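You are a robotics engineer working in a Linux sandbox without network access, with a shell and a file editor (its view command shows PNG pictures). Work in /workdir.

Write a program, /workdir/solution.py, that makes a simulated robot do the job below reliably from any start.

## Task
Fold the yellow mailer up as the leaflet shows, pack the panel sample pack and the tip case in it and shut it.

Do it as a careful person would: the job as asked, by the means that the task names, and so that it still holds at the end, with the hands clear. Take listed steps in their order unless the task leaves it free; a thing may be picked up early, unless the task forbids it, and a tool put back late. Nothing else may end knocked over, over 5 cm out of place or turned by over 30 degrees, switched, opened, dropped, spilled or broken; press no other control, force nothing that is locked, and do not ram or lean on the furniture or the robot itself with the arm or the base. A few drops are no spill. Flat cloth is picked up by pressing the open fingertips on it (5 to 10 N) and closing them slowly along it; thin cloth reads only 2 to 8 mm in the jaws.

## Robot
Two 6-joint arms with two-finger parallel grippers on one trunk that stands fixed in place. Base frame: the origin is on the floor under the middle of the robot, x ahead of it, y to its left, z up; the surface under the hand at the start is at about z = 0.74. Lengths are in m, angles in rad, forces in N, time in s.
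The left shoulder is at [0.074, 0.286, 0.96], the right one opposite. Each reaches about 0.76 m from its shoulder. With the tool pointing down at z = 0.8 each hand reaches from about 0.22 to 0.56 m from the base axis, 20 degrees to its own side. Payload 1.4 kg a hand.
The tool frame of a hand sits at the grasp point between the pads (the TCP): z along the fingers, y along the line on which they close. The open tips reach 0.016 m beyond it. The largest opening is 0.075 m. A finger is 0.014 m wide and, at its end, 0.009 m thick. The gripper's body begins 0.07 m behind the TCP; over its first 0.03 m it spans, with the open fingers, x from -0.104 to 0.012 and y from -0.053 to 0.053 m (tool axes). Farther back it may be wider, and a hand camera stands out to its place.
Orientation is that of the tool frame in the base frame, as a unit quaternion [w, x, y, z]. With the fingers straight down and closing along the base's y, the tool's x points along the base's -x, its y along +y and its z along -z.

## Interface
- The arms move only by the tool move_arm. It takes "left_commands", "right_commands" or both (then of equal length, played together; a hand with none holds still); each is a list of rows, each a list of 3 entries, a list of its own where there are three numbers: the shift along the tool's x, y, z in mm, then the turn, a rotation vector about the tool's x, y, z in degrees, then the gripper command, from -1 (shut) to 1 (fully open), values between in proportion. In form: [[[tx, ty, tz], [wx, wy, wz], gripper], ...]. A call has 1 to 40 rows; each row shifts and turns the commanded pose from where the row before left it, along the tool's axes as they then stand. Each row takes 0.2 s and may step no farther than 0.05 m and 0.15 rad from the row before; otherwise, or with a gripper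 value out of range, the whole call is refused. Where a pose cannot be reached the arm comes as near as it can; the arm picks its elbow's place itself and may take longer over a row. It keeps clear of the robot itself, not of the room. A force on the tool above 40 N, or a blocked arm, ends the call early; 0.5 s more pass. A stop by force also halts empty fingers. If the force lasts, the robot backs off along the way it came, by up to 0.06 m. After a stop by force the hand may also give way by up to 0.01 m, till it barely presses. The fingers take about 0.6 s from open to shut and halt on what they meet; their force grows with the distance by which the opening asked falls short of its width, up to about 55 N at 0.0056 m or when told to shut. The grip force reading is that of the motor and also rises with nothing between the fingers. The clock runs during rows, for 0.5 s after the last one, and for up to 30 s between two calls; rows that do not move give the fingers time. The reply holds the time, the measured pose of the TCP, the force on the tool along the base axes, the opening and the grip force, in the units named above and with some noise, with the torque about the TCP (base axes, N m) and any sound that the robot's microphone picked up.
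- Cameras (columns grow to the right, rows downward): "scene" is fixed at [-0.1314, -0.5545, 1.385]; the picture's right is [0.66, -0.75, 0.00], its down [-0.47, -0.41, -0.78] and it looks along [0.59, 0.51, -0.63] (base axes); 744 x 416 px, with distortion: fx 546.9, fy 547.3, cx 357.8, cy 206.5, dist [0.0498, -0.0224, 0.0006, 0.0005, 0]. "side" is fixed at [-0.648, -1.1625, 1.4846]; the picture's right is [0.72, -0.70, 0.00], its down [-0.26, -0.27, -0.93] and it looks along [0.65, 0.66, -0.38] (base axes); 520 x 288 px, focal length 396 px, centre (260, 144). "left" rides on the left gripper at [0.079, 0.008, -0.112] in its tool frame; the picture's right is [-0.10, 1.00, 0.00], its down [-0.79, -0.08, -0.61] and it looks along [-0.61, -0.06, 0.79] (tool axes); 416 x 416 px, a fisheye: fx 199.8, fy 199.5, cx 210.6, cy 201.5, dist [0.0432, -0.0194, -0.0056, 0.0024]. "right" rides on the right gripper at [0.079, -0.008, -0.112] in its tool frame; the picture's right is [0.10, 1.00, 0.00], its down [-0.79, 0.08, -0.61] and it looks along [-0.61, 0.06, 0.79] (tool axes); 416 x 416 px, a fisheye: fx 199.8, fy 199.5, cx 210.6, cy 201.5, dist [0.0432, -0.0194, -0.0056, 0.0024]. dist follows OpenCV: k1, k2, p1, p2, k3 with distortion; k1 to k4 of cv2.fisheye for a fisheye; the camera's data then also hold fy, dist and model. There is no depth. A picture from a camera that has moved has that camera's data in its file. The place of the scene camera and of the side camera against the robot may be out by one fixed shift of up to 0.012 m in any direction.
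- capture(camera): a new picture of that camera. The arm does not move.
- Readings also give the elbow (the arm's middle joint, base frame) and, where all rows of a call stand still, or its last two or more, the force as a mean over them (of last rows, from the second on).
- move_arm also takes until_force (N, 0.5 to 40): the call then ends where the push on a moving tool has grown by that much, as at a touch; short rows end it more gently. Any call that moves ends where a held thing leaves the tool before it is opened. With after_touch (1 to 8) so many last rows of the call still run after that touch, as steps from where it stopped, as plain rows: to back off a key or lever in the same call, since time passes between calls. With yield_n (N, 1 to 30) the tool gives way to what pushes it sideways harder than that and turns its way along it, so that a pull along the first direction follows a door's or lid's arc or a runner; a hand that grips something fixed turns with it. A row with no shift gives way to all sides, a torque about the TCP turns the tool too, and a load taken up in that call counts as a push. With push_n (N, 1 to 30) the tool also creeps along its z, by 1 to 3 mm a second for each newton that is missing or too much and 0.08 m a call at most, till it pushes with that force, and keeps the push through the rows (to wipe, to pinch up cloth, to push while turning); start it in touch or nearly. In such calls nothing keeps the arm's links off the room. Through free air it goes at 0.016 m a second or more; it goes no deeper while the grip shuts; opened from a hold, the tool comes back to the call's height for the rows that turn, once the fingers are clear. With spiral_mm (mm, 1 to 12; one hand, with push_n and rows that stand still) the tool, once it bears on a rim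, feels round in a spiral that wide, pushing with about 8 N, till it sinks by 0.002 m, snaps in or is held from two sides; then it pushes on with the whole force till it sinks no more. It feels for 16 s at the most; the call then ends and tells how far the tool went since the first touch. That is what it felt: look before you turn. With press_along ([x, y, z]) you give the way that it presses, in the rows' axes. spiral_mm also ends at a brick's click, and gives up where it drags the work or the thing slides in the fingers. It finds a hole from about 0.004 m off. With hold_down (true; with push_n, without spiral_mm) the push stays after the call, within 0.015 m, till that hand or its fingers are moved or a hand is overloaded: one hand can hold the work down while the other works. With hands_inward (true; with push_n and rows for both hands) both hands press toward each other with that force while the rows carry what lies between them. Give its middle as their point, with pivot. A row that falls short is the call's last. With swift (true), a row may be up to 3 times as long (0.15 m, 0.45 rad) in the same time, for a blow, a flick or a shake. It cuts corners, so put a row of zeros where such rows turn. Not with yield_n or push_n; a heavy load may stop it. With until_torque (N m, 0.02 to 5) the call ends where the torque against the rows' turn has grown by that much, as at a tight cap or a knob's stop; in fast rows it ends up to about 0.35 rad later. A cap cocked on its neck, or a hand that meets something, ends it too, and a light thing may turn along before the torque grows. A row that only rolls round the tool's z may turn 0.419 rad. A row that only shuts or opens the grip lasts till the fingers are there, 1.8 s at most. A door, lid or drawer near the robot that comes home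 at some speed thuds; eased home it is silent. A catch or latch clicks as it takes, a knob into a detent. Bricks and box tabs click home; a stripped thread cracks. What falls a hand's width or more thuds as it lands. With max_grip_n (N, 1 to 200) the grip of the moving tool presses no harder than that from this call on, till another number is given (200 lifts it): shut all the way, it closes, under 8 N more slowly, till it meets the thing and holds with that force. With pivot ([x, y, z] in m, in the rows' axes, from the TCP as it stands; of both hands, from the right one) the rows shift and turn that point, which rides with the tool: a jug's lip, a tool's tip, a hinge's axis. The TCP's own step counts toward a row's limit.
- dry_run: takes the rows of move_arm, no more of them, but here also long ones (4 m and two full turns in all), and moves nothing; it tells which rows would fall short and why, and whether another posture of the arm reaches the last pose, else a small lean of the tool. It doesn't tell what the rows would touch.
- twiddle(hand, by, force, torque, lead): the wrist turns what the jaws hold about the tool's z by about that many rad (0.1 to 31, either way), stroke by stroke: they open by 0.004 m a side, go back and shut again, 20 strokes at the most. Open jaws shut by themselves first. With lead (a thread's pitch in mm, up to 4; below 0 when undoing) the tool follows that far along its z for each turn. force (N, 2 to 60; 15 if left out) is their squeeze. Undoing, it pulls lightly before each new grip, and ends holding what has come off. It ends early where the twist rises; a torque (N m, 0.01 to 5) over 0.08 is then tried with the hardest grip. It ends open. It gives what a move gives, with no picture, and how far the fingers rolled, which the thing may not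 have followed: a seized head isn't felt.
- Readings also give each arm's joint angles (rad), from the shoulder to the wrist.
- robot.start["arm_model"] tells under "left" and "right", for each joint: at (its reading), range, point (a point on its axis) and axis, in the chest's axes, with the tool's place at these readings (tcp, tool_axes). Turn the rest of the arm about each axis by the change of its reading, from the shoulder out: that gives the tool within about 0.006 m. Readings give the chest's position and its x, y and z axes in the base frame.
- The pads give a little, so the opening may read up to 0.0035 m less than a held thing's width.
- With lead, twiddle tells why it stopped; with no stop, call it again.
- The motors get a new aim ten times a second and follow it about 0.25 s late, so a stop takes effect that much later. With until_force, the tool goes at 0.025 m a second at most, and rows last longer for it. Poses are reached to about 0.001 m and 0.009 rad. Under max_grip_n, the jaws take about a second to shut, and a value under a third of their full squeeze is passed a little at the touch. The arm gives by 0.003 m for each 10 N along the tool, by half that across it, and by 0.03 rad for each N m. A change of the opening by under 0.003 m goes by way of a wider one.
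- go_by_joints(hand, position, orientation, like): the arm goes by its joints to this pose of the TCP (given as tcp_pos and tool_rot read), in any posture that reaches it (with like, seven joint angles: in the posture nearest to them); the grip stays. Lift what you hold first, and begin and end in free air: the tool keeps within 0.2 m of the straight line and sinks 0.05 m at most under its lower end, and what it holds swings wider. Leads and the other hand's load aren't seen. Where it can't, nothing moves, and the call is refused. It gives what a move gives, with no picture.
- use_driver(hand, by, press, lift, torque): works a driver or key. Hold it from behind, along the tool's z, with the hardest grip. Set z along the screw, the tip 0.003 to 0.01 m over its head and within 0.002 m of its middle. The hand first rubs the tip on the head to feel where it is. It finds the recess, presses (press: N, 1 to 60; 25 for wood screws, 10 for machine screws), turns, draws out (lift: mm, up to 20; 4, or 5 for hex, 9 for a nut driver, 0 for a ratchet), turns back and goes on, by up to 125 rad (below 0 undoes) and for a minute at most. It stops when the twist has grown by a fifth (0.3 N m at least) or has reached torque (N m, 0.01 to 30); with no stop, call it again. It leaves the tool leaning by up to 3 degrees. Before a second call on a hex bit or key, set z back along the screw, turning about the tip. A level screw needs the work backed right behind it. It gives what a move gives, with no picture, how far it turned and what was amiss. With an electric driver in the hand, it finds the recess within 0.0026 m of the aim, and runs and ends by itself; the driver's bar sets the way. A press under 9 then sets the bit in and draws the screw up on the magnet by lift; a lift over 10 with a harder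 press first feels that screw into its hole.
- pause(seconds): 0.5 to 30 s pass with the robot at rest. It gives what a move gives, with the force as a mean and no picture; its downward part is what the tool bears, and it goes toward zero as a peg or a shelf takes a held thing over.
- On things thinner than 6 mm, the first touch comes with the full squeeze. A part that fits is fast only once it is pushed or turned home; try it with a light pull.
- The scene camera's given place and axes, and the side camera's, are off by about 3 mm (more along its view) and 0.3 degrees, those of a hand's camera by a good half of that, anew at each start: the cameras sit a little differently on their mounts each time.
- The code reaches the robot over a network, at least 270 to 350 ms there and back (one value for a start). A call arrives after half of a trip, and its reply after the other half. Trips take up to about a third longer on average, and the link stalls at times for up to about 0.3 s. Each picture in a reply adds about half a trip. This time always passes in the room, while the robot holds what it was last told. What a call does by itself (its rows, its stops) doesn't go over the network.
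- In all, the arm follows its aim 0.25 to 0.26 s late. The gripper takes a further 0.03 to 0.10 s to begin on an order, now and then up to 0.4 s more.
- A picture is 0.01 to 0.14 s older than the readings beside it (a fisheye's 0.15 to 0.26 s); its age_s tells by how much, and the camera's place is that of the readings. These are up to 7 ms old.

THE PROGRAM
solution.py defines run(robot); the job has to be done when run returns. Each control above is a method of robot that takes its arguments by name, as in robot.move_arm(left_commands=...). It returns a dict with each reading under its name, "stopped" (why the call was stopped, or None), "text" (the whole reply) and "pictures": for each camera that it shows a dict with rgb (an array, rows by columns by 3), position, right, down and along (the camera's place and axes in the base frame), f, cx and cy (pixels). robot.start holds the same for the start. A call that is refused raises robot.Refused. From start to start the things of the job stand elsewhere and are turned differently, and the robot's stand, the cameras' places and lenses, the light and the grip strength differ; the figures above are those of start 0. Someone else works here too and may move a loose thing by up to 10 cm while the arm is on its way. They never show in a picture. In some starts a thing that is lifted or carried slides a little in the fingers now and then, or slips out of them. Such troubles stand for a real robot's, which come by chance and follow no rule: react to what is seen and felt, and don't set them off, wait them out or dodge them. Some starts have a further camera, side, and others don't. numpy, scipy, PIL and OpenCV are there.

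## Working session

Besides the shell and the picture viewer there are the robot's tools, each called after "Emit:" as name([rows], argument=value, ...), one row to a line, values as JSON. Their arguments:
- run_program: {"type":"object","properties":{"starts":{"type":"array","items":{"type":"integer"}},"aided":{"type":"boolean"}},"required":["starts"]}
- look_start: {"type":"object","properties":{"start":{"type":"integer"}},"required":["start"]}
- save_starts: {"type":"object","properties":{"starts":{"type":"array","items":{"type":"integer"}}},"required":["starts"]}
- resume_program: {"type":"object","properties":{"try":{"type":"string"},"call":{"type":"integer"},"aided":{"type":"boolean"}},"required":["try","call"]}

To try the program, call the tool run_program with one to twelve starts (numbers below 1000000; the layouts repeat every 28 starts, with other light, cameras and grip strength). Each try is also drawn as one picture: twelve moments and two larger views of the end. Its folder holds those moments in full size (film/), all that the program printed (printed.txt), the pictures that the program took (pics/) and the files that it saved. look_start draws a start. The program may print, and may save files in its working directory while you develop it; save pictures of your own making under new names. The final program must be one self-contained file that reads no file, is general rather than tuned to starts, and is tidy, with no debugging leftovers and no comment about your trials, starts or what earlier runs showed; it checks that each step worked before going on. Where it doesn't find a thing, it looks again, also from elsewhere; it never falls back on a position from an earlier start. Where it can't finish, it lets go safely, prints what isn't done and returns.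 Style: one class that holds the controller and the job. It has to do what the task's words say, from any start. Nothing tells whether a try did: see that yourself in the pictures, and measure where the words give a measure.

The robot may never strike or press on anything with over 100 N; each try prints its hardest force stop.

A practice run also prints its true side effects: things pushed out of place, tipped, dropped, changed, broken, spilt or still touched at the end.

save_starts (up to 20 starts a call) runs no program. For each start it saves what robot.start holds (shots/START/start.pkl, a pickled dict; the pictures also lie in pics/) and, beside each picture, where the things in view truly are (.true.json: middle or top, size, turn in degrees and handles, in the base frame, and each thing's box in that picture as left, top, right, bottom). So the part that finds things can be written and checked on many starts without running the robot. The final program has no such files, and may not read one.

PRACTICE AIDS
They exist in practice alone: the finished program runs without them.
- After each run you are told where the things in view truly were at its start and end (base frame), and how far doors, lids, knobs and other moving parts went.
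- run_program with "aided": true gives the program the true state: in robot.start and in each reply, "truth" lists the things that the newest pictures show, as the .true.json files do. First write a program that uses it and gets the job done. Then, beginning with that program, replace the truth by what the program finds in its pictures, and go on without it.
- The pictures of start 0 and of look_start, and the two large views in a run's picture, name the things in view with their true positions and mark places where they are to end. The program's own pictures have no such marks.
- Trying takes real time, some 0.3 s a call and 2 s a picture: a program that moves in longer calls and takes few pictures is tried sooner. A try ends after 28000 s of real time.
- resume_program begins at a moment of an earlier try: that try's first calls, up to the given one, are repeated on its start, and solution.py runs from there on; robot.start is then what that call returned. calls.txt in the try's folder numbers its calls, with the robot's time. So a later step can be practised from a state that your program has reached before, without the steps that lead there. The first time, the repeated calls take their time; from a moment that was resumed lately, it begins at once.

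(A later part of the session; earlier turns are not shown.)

```bash
cd /workdir && cat src/a_head.py src/z_tail.py
```

```text
"""Fold a roll-end mailer, pack two items in it and shut it, with two arms.

Lengths are in mm and angles in degrees unless a name says otherwise. The box frame sits
on the table under the middle of the mailer's floor, x to its right, y toward its lid.
The right hand works on the side x > 0 and the left hand on the side x < 0.
"""
import contextlib
import re
from collections import Counter
from functools import partial
from itertools import chain, islice

import cv2
import numpy as np
from scipy import ndimage
from scipy.sparse.csgraph import shortest_path
from scipy.spatial.transform import Rotation

HAND = {-1: "left", 1: "right"}
END = {-1: "-", 1: "+"}
JOINTS = [0, 1, 3, 4, 5, 6]
UP = np.array([0.0, 0.0, 1.0])
TIP = 16.0
CARD = 2.7
TABLE_GUESS = 740.0
# The wall on the left stands at least this far beyond the bench's edge.
WALL_GAP = 20.0
# The robot's beam overhangs the table up to this x, too low for an upright wall to pass under it.
BEAM = 172.0
# How far the front wall is held outward to get it from under the beam.
LOW = 40.0
MAP_CORNER, MAP_STEP, MAP_SIZE = np.array([0.0, -750.0]), 5.0, (190, 290)
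ITEMS = {"tip case": (104, 26, 17), "sample pack": (66, 44, 18)}
# Where the fingertips let each item go, in the box frame, and how far the hand leans forward there.
BERTHS = {"tip case": ((4, 27, 14), 18), "sample pack": ((4, -14, 16), 0)}


def mirrored(half):
    return half + [(-x, y) for x, y in half[::-1]]


# Panels of the flat blank: parent, direction away from the crease, place of the crease
# along that direction, outline. A name that ends in + or - tells the side of the box.
PANELS = {
    "floor": (None, (0, 0), 0, mirrored([(88.2, -54), (88.2, 54)])),
    "front": ("floor", (0, -1), 54, mirrored([(4, -102.5), (9, -106), (11, -112.4), (85, -112.4), (85, -54)])),
    "back": ("floor", (0, 1), 54, mirrored([(85, 54), (85, 113.1)])),
    "lid": ("back", (0, 1), 113.1, mirrored([(77, 113.1), (77, 217.6)])),
    "tuck": ("lid", (0, 1), 217.6,
             mirrored([(72, 217.6), (72, 251), (70.5, 259), (66.2, 265.4), (60, 269.7), (52, 271.2)])),
}
EAR = [(85, 56.8), (131, 57), (134, 60), (134, 96.5), (110, 109.5), (85, 111)]
for _sign, _end in ((1, "+"), (-1, "-")):
    for _name, _parent, _crease, _outline in (
            ("front ear", "front", 85, [(x, -y) for x, y in EAR]),
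            ("back ear", "back", 85, EAR),
            ("outer", "floor", 88.2, [(88.2, -55.3), (147.2, -55.3), (147.2, 55.3), (88.2, 55.3)]),
            ("top", "outer" + _end, 147.2, [(147.2, -51), (154.2, -51), (154.2, 51), (147.2, 51)]),
            ("inner", "top" + _end, 154.2,
             [(154.2, -51), (211, -48), (211, -38), (214, -36), (214, -20), (211, -18),
              (211, 18), (214, 20), (214, 36), (211, 38), (211, 48), (154.2, 51)]),
            ("wing", "lid", 77, [(77, 115.5), (95, 122.5), (105, 131), (115, 143), (126.3, 160),
                                 (126.3, 194.5), (77, 211.8)])):
        PANELS[_name + _end] = (_parent, (_sign, 0), _crease, [(_sign * x, y) for x, y in _outline])
INDEX = {name: i for i, name in enumerate(PANELS)}
CREASE_AXES = np.array([(way[1], -way[0], 0) for _, way, _, _ in PANELS.values()], float)
CREASE_POINTS = np.array([(way[0] * crease, way[1] * crease, CARD / 2) for _, way, crease, _ in PANELS.values()])
# RIDES[i, k] tells whether panel i turns with the crease of panel k.
RIDES = np.eye(len(PANELS), dtype=bool)
for _name, (_parent, *_) in list(PANELS.items())[1:]:
    RIDES[INDEX[_name]] |= RIDES[INDEX[_parent]]

# The hands' most demanding poses in each step, for work on the side x > 0: the working (1) or
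# the other (-1) hand, its fingertips in the box frame, its facing and its lean.
STEPS = {
    "book": [(1, (50, -81, 10), 0, (8, 0)), (1, (50, 143, 80), 0, (8, 12)), (1, (50, 40, 130), 0, (8, -32)),
             (1, (50, -5, 108), 0, (8, -20)), (-1, (-60, 100, 5), 180, (-38, 14)), (-1, (-150, 115, 130), 180, (-30, -8))],
    "front": [(1, (55, -112, 32), 0, (30, 0)), (1, (55, -10, 20), 0, (30, 0)), (-1, (-62, 22, 5), 180, (-30, -8))],
    "ears": [(1, (165, 75, 20), -90, (43, -15)), (1, (160, 20, 28), 0, (43, -20)), (1, (55, 35, 18), 0, (43, -20)),
             (1, (162, -80, 20), 0, (43, -12)), (1, (60, -30, 20), 0, (43, 14)), (-1, (-38, -56, 24), 180, (-27, -6))],
    "roll": [(1, (225, -8, 12), -90, (40, -33)), (1, (64, -8, 76), -90, (35, -33)), (1, (75, -8, 17), -90, (0, -33)),
             (-1, (-85, 22, 30), -90, (0, -44)), (-1, (-87, 42, 49), -90, (0, -21)), (-1, (-87, 24, 125), -90, (0, -21))],
    "pack": [],
    "wing": [(1, (115, 113, 105), 0, (55, 0)), (1, (54, 50, 105), 0, (55, 0)), (1, (115, 113, 165), 0, (55, 0)),
             (-1, (-85, -8, 35), -90, (0, -33))],
    "last wing": [(1, (115, 113, 105), 0, (66, 0)), (1, (54, 50, 105), 0, (66, 0)), (1, (115, 113, 165), 0, (66, 0)),
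                  (-1, (-85, -15, 35), -90, (0, -40)), (-1, (-85, -47, 75), -90, (0, -40))],
    "tuck": [(1, (120, 85, 197), -90, (15, -8)), (1, (0, 15, 200), -90, (15, -5)), (1, (0, 15, 145), -90, (15, -22)),
             (-1, (-64, 62, 111), 180, (-66, 0)), (-1, (-115, 62, 130), 180, (-66, 0)), (-1, (-120, 62, 185), 180, (-62, 0))],
    "shut": [(1, (0, 50, 205), 0, (25, 0)), (1, (0, 30, 150), 0, (25, -35)), (1, (0, -50, 60), 0, (25, -20))],
}

# Layout of the estimated state: per arm, its joints' offsets, sags and gains and the errors
# of its foot and of its camera's mount; the error of the picture in hand; the box's x, y, z
# and yaw; the angle of every crease.
ARM = {-1: slice(0, 30), 1: slice(30, 60)}
SHOT = slice(60, 66)
BOX = slice(66, 70)
FOLD = 70
ARM_SPREAD = ([.01, .015, .015, .035, .03, .04] + [1e-4, .0015, .004, .01, .006, 1e-4] + [.005, .005, .008, .012, .005, .002]
              + [9, 4, 4] + [.012] * 3 + [1.5] * 3 + [.003] * 3)
SHOT_SPREAD = [.6] * 3 + [.004] * 3


def turn(vector):
    """Rotation matrix of a rotation vector in radians."""
    return cv2.Rodrigues(np.array(vector, float))[0]


def turn_vector(rotation):
    return cv2.Rodrigues(np.array(rotation, float))[0].ravel()


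def frame(rotation=np.eye(3), place=(0, 0, 0)):
    pose = np.zeros((4, 4))
    pose[:3, :3], pose[:3, 3], pose[3, 3] = rotation, place, 1
    return pose


def inverse(pose):
    return frame(pose[:3, :3].T, -pose[:3, :3].T @ pose[:3, 3])


def apply(pose, points):
    """Points moved by a pose, or by each of an array of poses."""
    points = np.asarray(points, float)
    if pose.ndim == 2:
        return points @ pose[:3, :3].T + pose[:3, 3]
    if points.ndim == 1:
        return apply(pose, points[None])[..., 0, :]
    moved = pose[..., :3, :].reshape(-1, 4) @ np.vstack([points.T, np.ones(len(points))])
    return moved.reshape(*pose.shape[:-2], 3, len(points)).swapaxes(-1, -2)


def raised(pose, height):
    return frame(place=UP * height) @ pose


def planar(x, y, z, yaw):
    """Level pose, or an array of them."""
    x, y, z, yaw = np.broadcast_arrays(x, y, z, np.radians(yaw))
    cos, sin, zero = np.cos(yaw), np.sin(yaw), np.zeros(yaw.shape)
    entries = [cos, -sin, zero, x, sin, cos, zero, y, zero, zero, zero + 1, z, zero, zero, zero, zero + 1]
    return np.stack(entries, -1).reshape(*yaw.shape, 4, 4)


def lattice(*axes):
    return np.stack(np.meshgrid(*axes, indexing="ij"), -1)


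def blend(a, b, share):
    rotation = a[:3, :3] @ turn(share * turn_vector(a[:3, :3].T @ b[:3, :3]))
    return frame(rotation, a[:3, 3] + share * (b[:3, 3] - a[:3, 3]))


def steps_to(a, b, step):
    """Poses that lead from one pose to another in steps that a row may take."""
    change = inverse(a) @ b
    count = max(1, int(np.ceil(max(np.linalg.norm(change[:3, 3]) / step, np.linalg.norm(turn_vector(change[:3, :3])) / .11))))
    return [blend(a, b, k / count) for k in range(1, count + 1)]


def polar(angle):
    return np.array([np.cos(np.radians(angle)), np.sin(np.radians(angle))])


def wrap(angle):
    return (angle + 180) % 360 - 180


def tool(tip, facing, lean=(0, 0), across=0.0):
    """Pose of a hand that points down, with its fingertips at `tip`.

    `facing` is the heading of the side that carries the camera, `lean` tips the wrist toward
    (x, y) by that many degrees, and `across` moves the point meant along the jaws' line.
    """
    rotation = turn(np.cross(UP, np.radians([*lean, 0]))) @ turn(UP * np.radians(facing)) @ np.diag([1., -1, -1])
    return frame(rotation, np.asarray(tip, float) - rotation @ (0, across, TIP))


def leaning(angle):
    """A turn about the front wall's crease, outward."""
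    crease = frame(place=(0, -54, CARD / 2))
    return crease @ frame(turn((np.radians(angle), 0, 0))) @ inverse(crease)


def heading(pose):
    return np.degrees(np.arctan2(pose[..., 1, 0], pose[..., 0, 0]))


class Mishap(Exception):
    """Raised where a step has gone wrong and is to be begun again."""


class MailerJob:
    def __init__(self, robot):
        self.robot = robot
        self.reading = robot.start
        self.arms = {side: self.read_arm(robot.start["arm_model"][name]) for side, name in HAND.items()}
        self.command = {side: self.forward(side, self.joints(side)) for side in HAND}
        self.opening = {side: 75.0 for side in HAND}
        self.lead = {side: np.zeros(3) for side in HAND}
        self.mounts = {side: [] for side in HAND}
        self.walls, self.items, self.sizes, self.table_colour = [], {}, dict(ITEMS), {}
        self.holding, self.packed, self.locked, self.moves, self.clicks = {}, set(), set(), dict.fromkeys(ITEMS, 0), 0
        self.explored, self.tried, self.setbacks, self.last_seen, self.trapped = False, Counter(), [], {}, ()
        self.clutter = self.support = np.full(MAP_SIZE[::-1], 300.0)
        self.build_card_model()
        self.forget()

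    def forget(self):
        """Begin the estimate of the arms' errors and of the blank's place anew."""
        self.state = np.zeros(FOLD + len(PANELS))
        self.state[BOX] = 400, -50, TABLE_GUESS, 0
        self.cov = np.diag(np.square(ARM_SPREAD * 2 + SHOT_SPREAD + [100, 100, 8, 50] + [.3] * len(PANELS)))

    # ------------------------------------------------------------------ the job

    def explore(self):
        """Find everything and learn the arms' errors, which counts only if the blank has lain still meanwhile."""
        shots, first = self.survey()
        shots += self.calibrate()
        side = first["side"]
        self.park(-side)
        self.travel(side, self.corrected(side, first["joints"], first["torques"], self.state))
        if self.apart(*(self.box(self.search(shot, 130, 40)[0]) for shot in (first, self.snap(side)))) > 12:
            raise Mishap("the mailer has moved")
        self.note_items(shots)
        self.map_table(shots)
        self.cov -= self.cov[:, BOX] @ np.linalg.solve(self.cov[BOX, BOX] + .1 * np.eye(4), self.cov[BOX])
        self.explored = True

    def recover(self, look=True):
        """After a mishap, get both hands clear and see how things stand."""
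        for side in sorted(HAND, key=lambda side: side in self.holding):
            if side not in self.holding and self.where(side)[2] < 215:
                self.holding[side] = "card" if self.opening[side] < self.width(side) - 1 else "pin", side
            for action in (self.let_go, self.draw_in, self.park):
                with contextlib.suppress(Mishap):
                    action(side)
        if self.explored and look:
            with contextlib.suppress(Mishap):
                self.overlook()

    def steps(self):
        """The job: what each step is called, whether it is done, and how to do it."""
        bent = lambda name, angle: lambda: self.angle(name) > angle
        yield "finding the mailer", lambda: self.explored, self.explore
        yield "raising the front wall", bent("front", 33), self.raise_front
        yield "freeing the blank", lambda: not self.trapped and self.depths().max() < 20, self.pull_out
        yield "folding the back wall", bent("back", 52), self.crease_back
        yield "folding the front wall", bent("front", 66), self.crease_front
        for side in (-1, 1):
            for wall in ("back", "front"):
                yield f"folding the {HAND[side]} {wall} ear", bent(f"{wall} ear{END[side]}", 76), partial(self.fold_ear, side, wall)
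        for side in (1, -1):
            yield f"rolling the {HAND[side]} wall", partial(self.locked.__contains__, side), partial(self.roll_side, side)
        for name in ITEMS:
            yield f"packing the {name}", partial(self.packed.__contains__, name), partial(self.pack, name)
        yield "folding the right wing", bent("wing+", 88), partial(self.fold_wing, 1)
        yield "folding the tuck flap", bent("tuck", 48), self.fold_tuck
        yield "folding the left wing", bent("wing-", 88), partial(self.fold_wing, -1)
        yield "shutting the lid", lambda: self.lid_slope() < 12, self.shut_lid

    def achieve(self, what, done, action, tries=14):
        """Work at a step till it is seen to be done. Places of the box where it has failed are less liked."""
        self.setbacks = []
        for _ in range(tries):
            if done():
                return True
            try:
                action()
            except Mishap as mishap:
                print(f"While {what}: {mishap}.")
                self.recover()
            self.setbacks.append(self.state[BOX].copy())
        return done()

    def run(self):
        steps = list(self.steps())
        while steps and self.achieve(*steps[0]):
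            steps.pop(0)
        self.recover(look=False)
        print("Not done: " + ", ".join(step[0] for step in steps) if steps else "The mailer is folded, packed and shut.")


def run(robot):
    MailerJob(robot).run()
```

```bash
cd /workdir && cat src/e_plan.py
```

```text
    # ------------------------------------------------------------------ the table and what is on it

    def bare_table(self, shot):
        """Pixels of the even surface that surrounds the flat blank."""
        shade = np.log(cv2.GaussianBlur(shot["rgb"], (0, 0), 1.0) + 8)
        ring = (self.edge_point + 20 * self.edge_normal)[self.edge_cut]
        seeds = self.project(shot, apply(self.view(shot, self.state), ring[self.panel_at(ring) < 0]))
        seeds = seeds[~self.lookup(shot["hidden"] | shot["card"], seeds)]
        if len(seeds) < 30:
            return np.zeros(shot["card"].shape, bool)
        self.table_colour.setdefault(shot["side"], np.median(self.lookup(shot["rgb"], seeds), 0))
        shade -= np.median(self.lookup(shade, seeds), 0)
        bright = shade.mean(2)
        slope = np.hypot(cv2.Sobel(bright, -1, 1, 0), cv2.Sobel(bright, -1, 0, 1)) / 8
        even = (np.abs(bright) < .4) & (np.abs(shade - bright[..., None]).max(2) < .05) & (slope < .022) & ~shot["hidden"]
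        labels = ndimage.label(ndimage.binary_opening(even, np.ones((3, 3))))[0]
        votes = np.bincount(self.lookup(labels * (np.abs(bright) < .15), seeds), minlength=labels.max() + 1)
        votes[0] = 0
        return ndimage.binary_dilation(votes[labels] > .12 * votes.max(), iterations=2)

    def cells(self):
        """The points of the table that a map's cells stand for."""
        return lattice(*(np.arange(size) for size in MAP_SIZE), 0)[:, :, 0].swapaxes(0, 1) * MAP_STEP + (*MAP_CORNER, self.state[BOX][2])

    def map_table(self, shots):
        """Find the table's extent, the walls around it and the clutter on it."""
        cells = self.cells()
        bare, looks = np.zeros((2, *cells.shape[:2]))
        for shot in shots:
            camera = self.camera(shot)
            steep = camera[2, 3] - cells[..., 2] > .42 * np.linalg.norm(cells - camera[:3, 3], axis=-1)
            pixels = self.project(shot, apply(inverse(camera), cells))
            bare += self.lookup(self.bare_table(shot), pixels) & steep
            looks += ~self.lookup(shot["hidden"], pixels) & steep
        free = bare > .3 * looks
        blank = self.panel_at(apply(inverse(self.box()), cells)) >= 0
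        own = ndimage.binary_dilation(blank, iterations=3) | (self.item_room(cells) < 22)
        labels = ndimage.label(ndimage.binary_opening(free | own, iterations=2))[0]
        free &= labels == np.bincount(labels[own]).argmax()
        hull = cv2.convexHull(cv2.findNonZero((ndimage.binary_opening(free, iterations=2) | blank).astype("u1")))
        table = cv2.fillConvexPoly(np.zeros(free.shape, "u1"), hull, 1) > 0
        corners = cv2.approxPolyDP(hull, 3, True)[:, 0] * MAP_STEP + MAP_CORNER
        self.walls = []
        for a, b in zip(corners, np.roll(corners, -1, 0)):
            normal = np.array([b[1] - a[1], a[0] - b[0]]) / np.linalg.norm(b - a)
            normal *= np.sign(normal @ (a - corners.mean(0)))
            if np.linalg.norm(b - a) > 150 and all(normal @ (a - arm["points"][0, :2]) > 60 for arm in self.arms.values()):
                self.walls.append((normal, normal @ a + WALL_GAP * (normal[1] > .5)))
        signed = lambda mask: (ndimage.distance_transform_edt(mask) - ndimage.distance_transform_edt(~mask)) * MAP_STEP
        shaded = (cells[..., 0] < BEAM + 63) & (np.abs(cells[..., 1]) < 460)
        blocked = ndimage.binary_opening(ndimage.binary_erosion(table, iterations=3) & ~free & ~own & ~shaded, np.ones((2, 2)))
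        self.support, self.clutter = signed(table), signed(~self.unbitten(blocked, own))

    @staticmethod
    def unbitten(blocked, own):
        """Large things have straight edges also where the blank lies against or under them."""
        labels, count = ndimage.label(blocked)
        for thing in (labels == label for label in range(1, count + 1)):
            if thing.sum() > 500:
                hull = cv2.fillConvexPoly(np.zeros(thing.shape, "u1"), cv2.convexHull(cv2.findNonZero(thing.astype("u1"))), 1)
                blocked = blocked | (hull > 0) & own & ndimage.binary_dilation(thing, iterations=14)
        return blocked

    def mapped(self, layer, points):
        return self.lookup(layer, (points[..., :2] - MAP_CORNER) / MAP_STEP)

    @staticmethod
    def least(layer, places, points):
        """The least value of a map under points that ride with a thing, for each of its places (x, y, z, yaw)."""
        shifts, turns = (places[:, :2] - MAP_CORNER) @ (1, 1j), np.exp(1j * np.radians(places[:, 3]))
        spots = np.outer(turns.astype("c8"), (points[:, :2] @ (1, 1j) / MAP_STEP).astype("c8"))
        spots += shifts[:, None] / MAP_STEP
        spots = spots.view("f4").reshape(*spots.shape, 2)
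        return cv2.remap(layer.astype("f4"), spots, None, cv2.INTER_LINEAR, borderMode=cv2.BORDER_REPLICATE).min(1)

    def room(self, points):
        """Free space round points: to the walls, and to clutter, which is taken to be the higher the larger it is."""
        gap = self.mapped(self.clutter, points)
        gap = np.maximum(gap, points[..., 2] - self.state[BOX][2] - 50 + 2 * np.minimum(gap, 0))
        for normal, offset in self.walls:
            gap = np.minimum(gap, offset - points[..., 0] * normal[0] - points[..., 1] * normal[1])
        return gap

    def beam_room(self, places, points=((-112, -54), (112, -54))):
        """How far points of the box, by default the ends of its upright front wall, stay from the robot's beam."""
        return self.least(self.cells()[..., 0] - BEAM, places, np.array(points))

    def item_room(self, points, skip=None):
        gap = np.full(points.shape[:-1], 300.0)
        for name, pose in self.items.items():
            if name != skip and name not in self.packed:
                beyond = np.abs(apply(inverse(pose), points)) - np.array(self.sizes[name]) * (.5, .5, 1)
                gap = np.minimum(gap, np.linalg.norm(np.maximum(beyond, 0), axis=-1) + np.minimum(beyond[..., :2].max(-1), 0))
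        return gap

    def margins(self, side, poses):
        """How far (about mm) each pose is from the arm's limits and the robot's own body, and how far from the room."""
        angles, elbow, wrist = self.linkage(side, poses)
        joints, (low, high) = self.postures(side, poses, angles), self.arms[side]["range"].T
        own = np.array(2 * np.degrees(np.minimum(np.minimum(joints - low, high - joints).min(-1) - .05, (angles[..., 2] - .3) / 2)))
        near, parts, room = own > -14 - 1e3 * (own.size < 100), self.hand_parts(side, 50), own.copy()
        points = np.vstack([parts[1][4:], parts[3][4:]] + [(part + part[np.arange(8) ^ 4])[:4] / 2 for part in parts[4:]] + parts[4:])
        points, elbow, wrist, foot = apply(poses[near], points), elbow[near], wrist[near], self.arms[side]["points"][0]
        x, y, z = np.moveaxis(points, -1, 0)
        body = np.minimum(np.maximum(x - 175, z - 857), np.maximum(np.sqrt((x - foot[0]) ** 2 + (y - foot[1]) ** 2) - 70, z - 1080)).min(-1)
        mast = np.linalg.norm(np.linspace(elbow[:, :2], wrist[:, :2], 7), axis=-1).min(0) - 130
        own[near] = np.minimum.reduce([own[near], body, mast, 3 * (z.min(-1) - self.state[BOX][2] - 8)])
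        room[near] = np.minimum(self.room(points).min(-1) - 12, np.minimum(self.room(wrist), self.room(elbow)) - 70)
        return own, room

    def ease(self, side, poses):
        """The smaller of the margins of each pose."""
        if poses.size > 16 * 2000:
            parts = np.array_split(poses.reshape(-1, 4, 4), poses.size // 16 // 2000 + 1)
            return np.concatenate([self.ease(side, part) for part in parts]).reshape(poses.shape[:-2])
        return np.minimum(*self.margins(side, poses))[()]

    def footprint(self, every=4):
        frames = self.panel_frames(self.state)
        return np.vstack([self.folded(frames, self.edge_owner[::every], self.edge_point[::every]),
                          self.folded(frames, self.face_owner[::every], self.face_point[::every])])

    def hand_room(self, side, poses, opening, *skip):
        """Least distance from a hand at each of the poses to the card, the items and the other hand."""
        parts, other = self.hand_parts(-side, self.opening[-side]), self.true_pose(-side)
        cloud = [apply(other, np.vstack(parts + [part.mean(0) for part in parts])), apply(self.box(), self.footprint(1))]
        if "mailer" in skip:
            cloud, other = [cloud[0] + 1e3], self.perch(-side)
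        block = lattice(np.linspace(-.5, .5, 7), (-.5, 0, .5), (.3, 1)).reshape(-1, 3)
        held = self.holding.get(side, (None,))[0]
        cloud += [apply(pose, block * self.sizes[name]) for name, pose in self.items.items() if name not in (*skip, held)]
        x, y, z = np.moveaxis((np.vstack(cloud) - poses[..., None, :3, 3]) @ poses[..., :3, :3], -1, 0)
        up = np.clip((TIP - z) / 84, 0, 1)
        gaps = [np.maximum.reduce([low - x, x - high, np.abs(y) - half, back - z, z - ahead]) for low, high, half, back, ahead in (
            (-7 - 78 * up, 7 + 5 * up, opening / 2 + 9 + 14 * up, -68, TIP), (-104, 12, 53, -100, -68),
            (-76, -12, 32, -290, -100), (-20, 96, 22, -138, -105), *[(-56, 56, 24, -15, 35)] * (held in ITEMS))]
        return np.minimum(np.minimum.reduce(gaps).min(-1), self.arm_room(side, poses, other))

    def arm_room(self, side, poses, others):
        """Least distance between the arms, taken as rows of balls, with one hand at each of the poses and the other at others."""
        def balls(side, poses):
            _, elbow, wrist = self.linkage(side, poses)
            knuckle = wrist - 60 * poses[..., :3, 2]
            hand = apply(poses, [(-44, 0, -175), (-44, 0, -125), (70, 0, -120), *lattice((-82, -10), (-31, 31), -88).reshape(-1, 3)])
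            return np.concatenate([np.linspace(elbow, knuckle, 6, axis=-2), wrist[..., None, :], hand], -2)

        radii = np.array([48] * 7 + [42, 42, 30] + [29] * 4)
        return (np.linalg.norm(balls(side, poses)[..., None, :] - balls(-side, others)[..., None, :, :], axis=-1) - radii - radii[:, None]).min((-1, -2))

    @staticmethod
    def step_poses(step, side):
        return [(side * hand, tool((side * x, y, z), 90 + side * (facing - 90), (side * lean[0], lean[1])))
                for hand, (x, y, z), facing, lean in STEPS[step]]

    def step_points(self, step, side, every=4):
        """Points of the box frame that the card and the fingertips need in a step."""
        tips = [apply(pose, (0, 0, TIP)) for _, pose in self.step_poses(step, side)]
        return np.vstack([self.footprint(every)] + tips + [lattice((-214, 214), (110, 165), 20).reshape(-1, 3)] * (step == "book"))

    def fitness(self, step, side, places, load=None):
        """How much room a step has with the box at each of the places (x, y, z, yaw), and what that costs.

        A load is the name of an item to be packed and the grip by which it is taken.
        """
        boxes, cells, points = planar(*places.T), self.cells(), self.step_points(step, side)
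        floor = lattice((-75, 75), (-40, 85 if step == "book" else 45), 0).reshape(-1, 3)
        room = np.minimum.reduce([self.least(self.room(cells), places, points) - 6, self.least(self.support, places, floor) + 8,
                                  self.beam_room(places, points) + 12])
        if load:
            pose = self.items[load[0]] @ load[1]
            arm = np.vstack([apply(pose, np.vstack(self.hand_parts(side, 60))), np.linspace(*self.linkage(side, pose)[1:], 12)])
            room = np.minimum.reduce([room, self.least(self.distances(arm), places, points).clip(0, 90) / 2 - 20,
                                      self.berths(side, *load, boxes)[1].max(0)])
        if step in ("pack", "tuck"):
            room = np.minimum(room, np.max([self.grip_room(hand, ("wall", hand, 1), boxes) for hand in HAND], 0) - 12)
        for hand, pose in self.step_poses(step, side):
            hopeful = room > (-40 if len(places) > 1 else -1e3)
            room[hopeful] = np.minimum(room[hopeful], self.ease(hand, boxes[hopeful] @ pose))
            room[~hopeful] -= 15
        crowding = np.clip(20 - self.least(self.item_room(cells), places, points), 0, 22)
        setbacks = sum(np.hypot(np.linalg.norm(places[:, :2] - place[:2], axis=1), 2 * wrap(places[:, 3] - place[3])) < 25
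                       for place in self.setbacks[1:])
        return room, 3 * np.maximum(22 - room, 0) + 25 * np.maximum(6 - room, 0) + 3 * crowding + 45 * setbacks

    def better_side(self, step):
        """The hand that has more room for a step, with the box at its best place."""
        places = lattice(np.arange(260, 440, 15), np.arange(-260, 200, 20), self.state[BOX][2], np.arange(-150, -25, 10)).reshape(-1, 4)
        return max(HAND, key=lambda side: min(self.fitness(step, side, places)[0].max(), 15) + side)

    def route(self, side, grip, judge):
        """The cheapest way to slide the box by a grip to a place for which `judge` gives a low cost: its cost and its places."""
        def tolls(places):
            ease = self.ease(side, planar(*places.T) @ hold)
            toll = 2 + np.maximum(8 - ease, 0) - self.least(-hazard, places, points)
            for clearance in (partial(self.least, room, points=points), partial(self.beam_room, points=tall)):
                toll += 30 * np.maximum(min(clearance(start[None])[0], 3 + 8 * self.tried["blocked"]) - 2 - clearance(places), 0)
            return toll + 1e4 * (ease < lowest)

        def ends(places):
            return judge(places) + 25 * np.maximum(-self.ease(side, raised(planar(*places.T) @ hold @ frame(place=(0, 0, -55)), 25)), 0)

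        start, hold, cells, points = self.state[BOX], self.grip_poses(*grip)[-1], self.cells(), self.footprint()
        tall = np.vstack([points[points[:, 2] > 48], lattice((-112, 112), -54 * (grip[0] == "front"), 0).reshape(-1, 3) * (grip[0] != "low front")])
        room, lowest = self.room(cells), min(2, self.ease(side, self.box() @ hold) - .1)
        hazard = 1.5 * np.maximum(14 - room, 0) + .3 * np.maximum(12 - self.item_room(cells), 0) + .1 * np.maximum(120 - cells[..., 0], 0)
        axes = [np.arange(start[0] % 15 + 210, 520, 15), np.arange(start[1] % 20 - 440, 240, 20), start[3] % 10 + np.arange(-270, 90, 10)]
        places = lattice(axes[0], axes[1], start[2], axes[2])[:, :, 0]
        node = np.unravel_index(np.linalg.norm(np.concatenate([places[..., :2] - start[:2], wrap(places[..., 3:] - start[3])], -1), axis=-1).argmin(), places.shape[:3])
        open_ = self.ease(side, planar(*np.moveaxis(places, -1, 0)) @ hold) >= lowest
        open_[node] = True
        toll, end = np.full((2, *open_.shape), np.inf)
        toll[open_], end[open_] = tolls(places[open_]), ends(places[open_])
        total = end
        for _ in range(50):
            total = np.minimum(end, ndimage.minimum_filter(total + toll, 3, mode=("nearest", "nearest", "wrap")))
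        way, cost = [], total[node]
        while total[node] < end[node] and len(way) < 50:
            around = (node + lattice(*[(0, -1, 1)] * 3).reshape(-1, 3)) % open_.shape
            around = around[np.abs(around - node)[:, :2].max(1) < 2]
            node = tuple(around[(total + toll)[tuple(around.T)].argmin()])
            way.append(places[node])
        nearby = places[node] + lattice(np.arange(-12, 13, 4), np.arange(-15, 16, 5), 0, np.arange(-6, 7, 3)).reshape(-1, 4)
        gains = end[node] + toll[node] * bool(way) - ends(nearby) - tolls(nearby)
        return (cost - gains.max(), way[:-1] + [nearby[gains.argmax()]]) if gains.max() > 0 else (cost, way)

    # ------------------------------------------------------------------ finding things

    def item_colours(self, shot, name, light):
        """Pixels in the colour of an item's case, and how much each pixel looks like its white label (-1 to 1), in more or less light."""
        red, green, blue = (shot["rgb"] / self.table_colour[shot["side"]]).transpose(2, 0, 1)
        reddish = (red > 1.4 * green + .05) & (green - blue < .3 * (red - blue))
        case = reddish if name == "tip case" else (np.maximum(red, green) < .75 * light ** .7) & ~reddish
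        return case & ~shot["hidden"], np.clip((blue / light - 1.15) / .35, -1, 1) * ~shot["hidden"]

    def find_item(self, shot, name, near=None):
        """Score, pose and size of an item that lies on the table (near a pose, if given): by its label, or else by its outline."""
        camera, table, (length, width, height) = self.camera(shot), self.state[BOX][2], ITEMS[name]
        sample = lambda image, poses, points: self.lookup(image, 4 * self.project(shot, apply(poses, points)) + 1.5)
        facing = lambda poses, points, normals: (apply(poses, points) * (normals @ np.swapaxes(poses[:, :3, :3], 1, 2))).sum(-1) < 0
        along = np.linspace(-.8, .8, 7)
        rim = np.vstack([lattice(along, (-1, 1), 0).reshape(-1, 3), lattice((-1, 1), along[::2], 0).reshape(-1, 3)])
        edges = np.vstack([rim + UP, rim - UP, lattice((-1, 1), (-1, 1), 0).reshape(-1, 3)])

        def by_label(size, places):
            poses, outward = inverse(camera) @ planar(*places.T), np.trunc(rim)
            border, flanks = (rim * (.425, .35, 0) + UP) * size, (rim + UP) * size / 2
            crisp = sum(sample(fine[1], poses, border - gap * outward) - sample(fine[1], poses, border + gap * outward) for gap in (1.5, 3.5))
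            seen = facing(poses, flanks, outward)
            return .8 * crisp.mean(1) / 4 + .2 * (sample(fine[0], poses, flanks) * seen).sum(1) / np.maximum(seen.sum(1), 1)

        def by_outline(size, places):
            poses, points, outward = inverse(camera) @ planar(*places.T), (edges + UP) * size / 2, np.trunc(edges)
            one = np.eye(3)[np.abs(outward).argmax(1)] * outward
            contour = facing(poses, points, one) ^ facing(poses, points, outward - one)
            steps = sum(sample(fine[0], poses, points - 1.8 * outward) - sample(fine[0], poses, points + gap * outward) for gap in (2, 5))
            return .8 * (steps * contour).sum(1) / contour.sum(1) / 4

        cells = lattice(np.arange(150, 900, 7), np.arange(-600, 600, 7), table).reshape(-1, 3)
        cells = cells[(self.mapped(self.support, cells) > -20) & (camera[2, 3] - table > .35 * np.linalg.norm(cells - camera[:3, 3], axis=1))]
        if near is not None:
            cells = cells[np.linalg.norm(cells - near[:3, 3], axis=1) < 150]
        cells, found = cells[self.mapped(self.clutter, cells) > -30], []
        for score, size, light in ([(by_label, (length, width, height), light) for light in (1, .72, .52)]
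                                   + [(by_outline, size, 1) for size in ((length, width, height), (length, height, width))]):
            if any(best > (.62 if score is by_label else .5) for best, _, _, how in found if how is by_label):
                break
            case, white = self.item_colours(shot, name, light)
            fine = [cv2.resize(image.astype("f4"), None, fx=4, fy=4) for image in (2 * case - 1, white)]
            if score is by_label:
                likely = ndimage.binary_dilation(case, iterations=30) & (cv2.blur(white, (3, 3)) > 0) & (cv2.blur(white, (61, 61)) < .6)
            else:
                likely = ndimage.binary_dilation(ndimage.binary_opening(case, np.ones((3, 3))), iterations=3)
            middles = cells[self.lookup(likely, self.project(shot, apply(inverse(camera), cells + UP * height)))]
            if len(middles):
                places = (np.c_[middles, 0 * middles[:, 0]][:, None] + lattice(0, 0, 0, np.arange(0, 180, 12)).reshape(-1, 4)).reshape(-1, 4)
                place, best = self.refine(partial(score, size), places, np.array([7.0, 7, 0, 12]))
                found.append((best, planar(*place), size, score))
        return max((sight[:3] for sight in found if sight[0] > .5), key=lambda sight: sight[0], default=None)

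    @staticmethod
    def viewpoints():
        return [(side, tool((x, y, 985), facing, lean)) for side, x, y, facing, lean in (
            (-1, 310, 70, 130, (-3, 4)), (-1, 335, 10, 205, (-8, 3)), (-1, 390, -70, 165, (-17, 14)),
            (1, 380, -310, 165, (-5, 1)), (1, 335, -240, 205, (-5, -2)), (1, 310, -180, 130, (-3, 4)))]

    def survey(self):
        """Look over the table from high up, find the blank, and map what is around it."""
        shots = []
        for side, pose in self.viewpoints():
            self.park(-side)
            self.travel(side, pose, 75)
            shots.append(self.snap(side))
        self.forget()
        found = [self.search(shot, 340, 180) for shot in shots]
        order = np.argsort([-score for _, score in found])
        if found[order[0]][1] < .3:
            raise Mishap("the mailer is not in sight")
        self.state = found[order[0]][0]
        for index in order:
            self.fit(shots[index], self.search(shots[index], 75, 10)[0])
        self.map_table(shots)
        return shots, next(shot for shot, (_, score) in zip(shots, found) if score > .7 * found[order[0]][1])

    def note_items(self, shots):
        for name in set(ITEMS) - set(self.items) - self.packed:
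            places = [None] + [self.box()] * bool(self.locked)
            found = [sight for sight in (self.find_item(shot, name, near) for shot in shots for near in places) if sight]
            if found:
                _, self.items[name], self.sizes[name] = max(found, key=lambda sight: sight[0])

    def calibrate(self):
        """Look at the blank from many sides and heights, to learn how each arm truly stands."""
        shots = []
        for side in (1, -1):
            self.park(-side)
            for swing, lean, height, aside in ((0, (0, 0), 160, 0), (-80, (0, 0), 110, 0), (80, (0, 0), 110, 0), (70, (0, 25), 80, 40),
                                               (0, (25, 0), 80, 40), (-70, (0, -25), 80, -40), (-90, (35, 0), 70, 0)):
                pose, room = self.vantage(side, height, [swing], lean, aside)
                if room > 10:
                    with contextlib.suppress(Mishap):
                        self.travel(side, pose)
                    shots.append(self.snap(side))
                    self.fit(shots[-1], self.search(shots[-1], 25, 0)[0])
        return shots
```

```bash
cd /workdir && cat src/g_pack.py; cat ed.py
```

```text
    # ------------------------------------------------------------------ the items

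    def item_grips(self, name, plain):
        """Poses of a hand that takes an item, in the item's frame, and how awkward they are. Plain ones fit into the box."""
        reach = self.sizes[name][0] / 2 - 14
        ways = (lattice((0, 180), 0, (-6, 2, 10, 18), 0) if plain else
                lattice((0, 180), reach * np.array([0, -.4, .4, 1]), np.arange(-15, 46, 7.5), (-14, -7, 0, 7, 14))).reshape(-1, 4)
        return (np.array([planar(0, 0, 0, flip) @ tool((offset, 0, 7), 0, (lean, across)) for flip, offset, lean, across in ways]),
                np.abs(ways[:, 1:]) @ (.15, .08, .5))

    def berths(self, side, name, grip, box):
        """The two poses at a box in which a hand can let an item go, and the room that each has."""
        tip, tilt = BERTHS[name]
        poses = np.array([frame(turn((np.radians(tilt), 0, 0)), tip) @ planar(0, 0, -7, flip) @ grip for flip in (0, 180)])
        return poses, np.array([np.minimum(*(self.ease(side, box @ pose @ frame(place=(0, 0, -back))) for back in (0, 105))) for pose in poses])

    def best_grip(self, name, plain, *skip, hands=HAND):
        """The best way to take an item where it lies: room, hand and grip. A plain grip must also reach the box, unless that is skipped."""
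        grips, awkward = self.item_grips(name, plain)
        poses, choices = self.items[name] @ grips, []
        for side in hands:
            room = np.minimum.reduce([self.ease(side, poses), self.ease(side, raised(poses @ frame(place=(0, 0, -50)), 20)) + 6,
                                      2 * self.hand_room(side, poses, self.sizes[name][1] + 20, name, *skip) + 2])
            if plain and "mailer" not in skip:
                room = np.minimum(room, self.berths(side, name, grips, self.box())[1].max(0) + 5)
            best = np.argmax(np.minimum(room, 22) - awkward - 20 * (room < 2))
            choices.append((min(room[best], 22) - awkward[best] - 20 * (room[best] < 2), side, room[best], grips[best]))
        _, side, room, grip = max(choices)
        return room, side, grip

    def spot_merit(self, name, poses, busy):
        """How well an item would lie at each pose: out of the way, on the table and easy to take."""
        outline = apply(poses, lattice((-.5, 0, .5), (-.5, .5), 0).reshape(-1, 3) * self.sizes[name])
        merit = np.minimum.reduce([self.mapped(busy, outline) - 15, self.mapped(self.support, outline) - 5,
                                   self.room(outline) - 8, self.item_room(outline, name) - 22]).min(-1)
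        likely = merit > -60
        reach = [self.ease(side, poses[likely] @ grip) for side in HAND for grip in self.item_grips(name, True)[0]]
        merit[likely] = np.minimum(merit[likely], 2 * np.max(reach, 0) - 16)
        return merit

    def distances(self, points):
        """A map of the distance to the nearest of some points."""
        free = np.ones(MAP_SIZE[::-1], bool)
        cells = np.clip(np.rint((points.reshape(-1, 3)[:, :2] - MAP_CORNER) / MAP_STEP), 0, np.array(MAP_SIZE) - 1).astype(int)
        free[cells[:, 1], cells[:, 0]] = False
        taken = ndimage.binary_closing(~free, iterations=4) | ~free
        return (ndimage.distance_transform_edt(~taken) - ndimage.distance_transform_edt(taken)) * MAP_STEP

    def find_items(self):
        """Look for items whose place is not known: where they were last, all over the table and round the box. Tells whether all are found."""
        def views(spots, height):
            for spot in spots:
                (_, pose), side = max(((self.vantage(side, height, (0, 45, -45), over=spot)[::-1], side) for side in HAND),
                                      key=lambda view: 4 * min(view[0][0], 10) - np.linalg.norm(view[0][1][:2, 3] - spot[:2]))
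                yield side, pose

        missing = lambda: set(ITEMS) - set(self.items) - self.packed
        places = chain(views([self.last_seen[name] for name in missing() & set(self.last_seen)], 170), self.viewpoints(),
                       views(apply(self.box(), [(0, 0, 0), (130, 200, 0), (-130, 200, 0), (250, 0, 0), (-250, 0, 0)]), 200))
        while missing():
            side, pose = next(places, (0, None))
            if not side:
                return False
            self.park(-side)
            self.let_go(side)
            if min(self.ease(side, pose), self.hand_room(side, pose, 75)) > -8:
                self.travel(side, pose, 75)
                self.note_items([self.snap(side)])
        return True

    def sight_item(self, side, name):
        """Correct an item's place from a new picture. Gives how far it was off."""
        before = self.items.pop(name)
        self.last_seen[name] = before[:3, 3]
        found = self.find_item(self.snap(side), name, before)
        if not found:
            raise Mishap(f"the {name} is not where it was")
        _, pose, self.sizes[name] = found
        self.items[name] = pose @ planar(0, 0, 0, 180 * (abs(wrap(heading(pose) - heading(before))) > 90))
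        return self.apart(before, self.items[name])

    def pick(self, name, side, grip):
        self.park(-side)
        self.let_go(side)
        self.travel(side, self.relaxed(side, raised(self.items[name] @ grip @ frame(place=(0, 0, -50)), 20)), min(self.sizes[name][1] + 26, 75))
        if self.sight_item(side, name) > 30:
            raise Mishap(f"the {name} has moved")
        goal = self.items[name] @ grip
        self.move(side, raised(goal, 25))
        self.settle(side, raised(goal, 25), 2)
        self.move(side, goal)
        if self.true_pose(side)[2, 3] > goal[2, 3] + 7.5:
            del self.items[name]
            raise Mishap(f"the hand does not get down to the {name}")
        self.settle(side, goal, 1.5)
        self.stay(side, 7, 0, max_grip_n=30)
        self.holding[side] = name, goal
        self.note("picked", side)
        self.check_hold(side)
        self.move(side, raised(goal, 45))
        self.check_hold(side)

    def check_hold(self, side):
        if not self.holds(side):
            raise Mishap(f"the {self.holding[side][0]} is not in the {HAND[side]} hand")

    def holds(self, side):
        return -7 < self.width(side) - self.sizes[self.holding[side][0]][1] < 5

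    def set_down(self, side, goal, back, spread):
        """Lower the item in hand to a pose, open the jaws by `spread` and draw them back."""
        name = self.holding[side][0]
        self.move(side, goal @ frame(place=(0, 0, -20)), step=12)
        self.settle(side, goal @ frame(place=(0, 0, -20)), 1.5)
        self.move(side, goal, step=6)
        self.note("down", side)
        if self.true_pose(side)[2, 3] > goal[2, 3] + 14:
            raise Mishap(f"the {name} does not go down")
        del self.holding[side]
        self.stay(side, 4, self.sizes[name][1] + spread, max_grip_n=200)
        self.rebase(side)
        self.move(side, self.true_pose(side) @ frame(place=(0, 0, -back)), step=15)

    def stage(self, name, busy):
        """Put an item where it is out of the way and easy to take. Tells whether it was moved."""
        if self.moves[name] > 3:
            return False
        self.moves[name] += 1
        if self.best_grip(name, False)[0] < 3:
            self.rake(name)
            return True
        places = lattice(np.arange(200, 620, 15), np.arange(-480, 320, 15), self.state[BOX][2], np.arange(0, 360, 20)).reshape(-1, 4)
        spots, plans = planar(*places[(self.mapped(busy, places) > 20) & (self.mapped(self.support, places) > 15)].T), []
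        merits = self.spot_merit(name, spots, busy)
        spots, merits = spots[merits > 0], merits[merits > 0]
        merits = (np.minimum(merits, 20) + np.minimum(self.mapped(busy, spots[:, :3, 3]), 130) / 6
                  - np.linalg.norm(spots[:, :3, 3] - self.items[name][:3, 3], axis=1) / 50)
        for side in HAND:
            room, _, grip = self.best_grip(name, False, hands=[side])
            order = np.argsort(-merits)[:3000 * (room >= 3)]
            clear = np.minimum(self.ease(side, spots[order] @ grip), self.ease(side, raised(spots[order] @ grip @ frame(place=(0, 0, -50)), 20)))
            for index in order[clear > 6][:200]:
                if self.hand_room(side, spots[index] @ grip, self.sizes[name][1] + 16, name) > 4:
                    plans.append((merits[index] + min(room, 10), side, grip, spots[index]))
                    break
        if plans:
            self.note("stage %s %.0f %s" % (name, max(plans)[0], max(plans)[3][:2, 3]))
            _, side, grip, spot = max(plans)
            self.pick(name, side, grip)
            self.travel(side, raised(spot @ grip, 50))
            self.check_hold(side)
            self.items[name] = spot
            self.set_down(side, raised(spot @ grip, 1), 60, 16)
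            self.sight_item(side, name)
        return bool(plans)

    def rake(self, name):
        """Push an item that cannot be taken to where it can."""
        size, grips = np.array(self.sizes[name]), self.item_grips(name, True)[0]
        rim = np.vstack([lattice(np.linspace(-.8, .8, 5), (-1, 1), 0).reshape(-1, 3), [(-1, 0, 0), (1, 0, 0)]])
        merit = lambda poses: 4 * np.minimum(np.max([self.ease(side, poses[:, None] @ grips) for side in HAND], (0, 2)), 12)
        side = self.nudge(self.items[name], rim * size / 2, np.trunc(rim), (0, 0, 0), np.hypot(*size[:2]) / 3.5, merit, size[2])
        self.sight_item(side, name)

    def inside(self, pose, name):
        """Whether an item at that pose lies on the box's floor, within its walls."""
        corners = apply(inverse(self.box()) @ pose, lattice((-.5, .5), (-.5, .5), 0).reshape(-1, 3) * self.sizes[name])
        return bool((np.abs(corners[:, :2]) < (86, 59)).all())

    def pack(self, name):
        if not self.find_items() and name not in self.items:
            raise Mishap(f"the {name} is not in sight")
        if self.inside(self.items[name], name):
            return self.packed.add(name)
        room, side, grip = self.best_grip(name, True, "mailer")
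        if room >= 3:
            self.bring("pack", side, load=(name, grip))
        for side in HAND:
            self.park(side)
        room, side, grip = self.best_grip(name, True)
        if room < 3 and self.stage(name, self.distances(apply(self.box(), self.footprint(1))) - 70):
            return
        berths, rooms = self.berths(side, name, grip, self.box())
        berth = berths[rooms.argmax()]
        self.pick(name, side, grip)
        self.rise(side, 100)
        self.approach(side, self.box() @ berth @ frame(place=(0, 0, -92)), 0)
        self.check_hold(side)
        self.items[name] = self.box() @ planar(*BERTHS[name][0][:2], CARD, 0)
        self.set_down(side, self.box() @ berth, 105, 8)
        self.stay(side, 3, 75)
        self.watch(side)
        self.sight_item(side, name)
        self.note("packed %s" % (inverse(self.box()) @ self.items[name])[:2, 3].round())
        if self.inside(self.items[name], name):
            self.packed.add(name)
"ed.sub(old,new) over src/*; ed.fn(name,text) replaces a method"
import glob,re,os
def sub(old,new):
    hits=[p for p in glob.glob('/workdir/src/*.py') if old in open(p).read()]
    assert len(hits)==1 and open(hits[0]).read().count(old)==1,('sub',len(hits),old[:80])
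    s=open(hits[0]).read(); open(hits[0],'w').write(s.replace(old,new))
def fn(name,text):
    for p in glob.glob('/workdir/src/*.py'):
        s=open(p).read(); m=re.search(r'(    @staticmethod\n)?    def %s\(.*?(?=\n\n    (def |@|# ---)|\n\n\ndef |\n?\Z)'%name,s,re.S)
        if m: open(p,'w').write(s[:m.start()]+text.strip('\n')+s[m.end():]); return
    raise KeyError(name)
def show(*names):
    s=''.join(open(p).read() for p in sorted(glob.glob('/workdir/src/*.py')))
    for name in names: print(re.search(r'    def %s\(.*?(?=\n\n    (def |@|# ---)|\n\n\ndef |\n?\Z)'%name,s,re.S)[0])
import atexit; atexit.register(lambda:os.system('/workdir/mk.sh'))
if __name__=='__main__':
    import sys; show(*sys.argv[1:])
```

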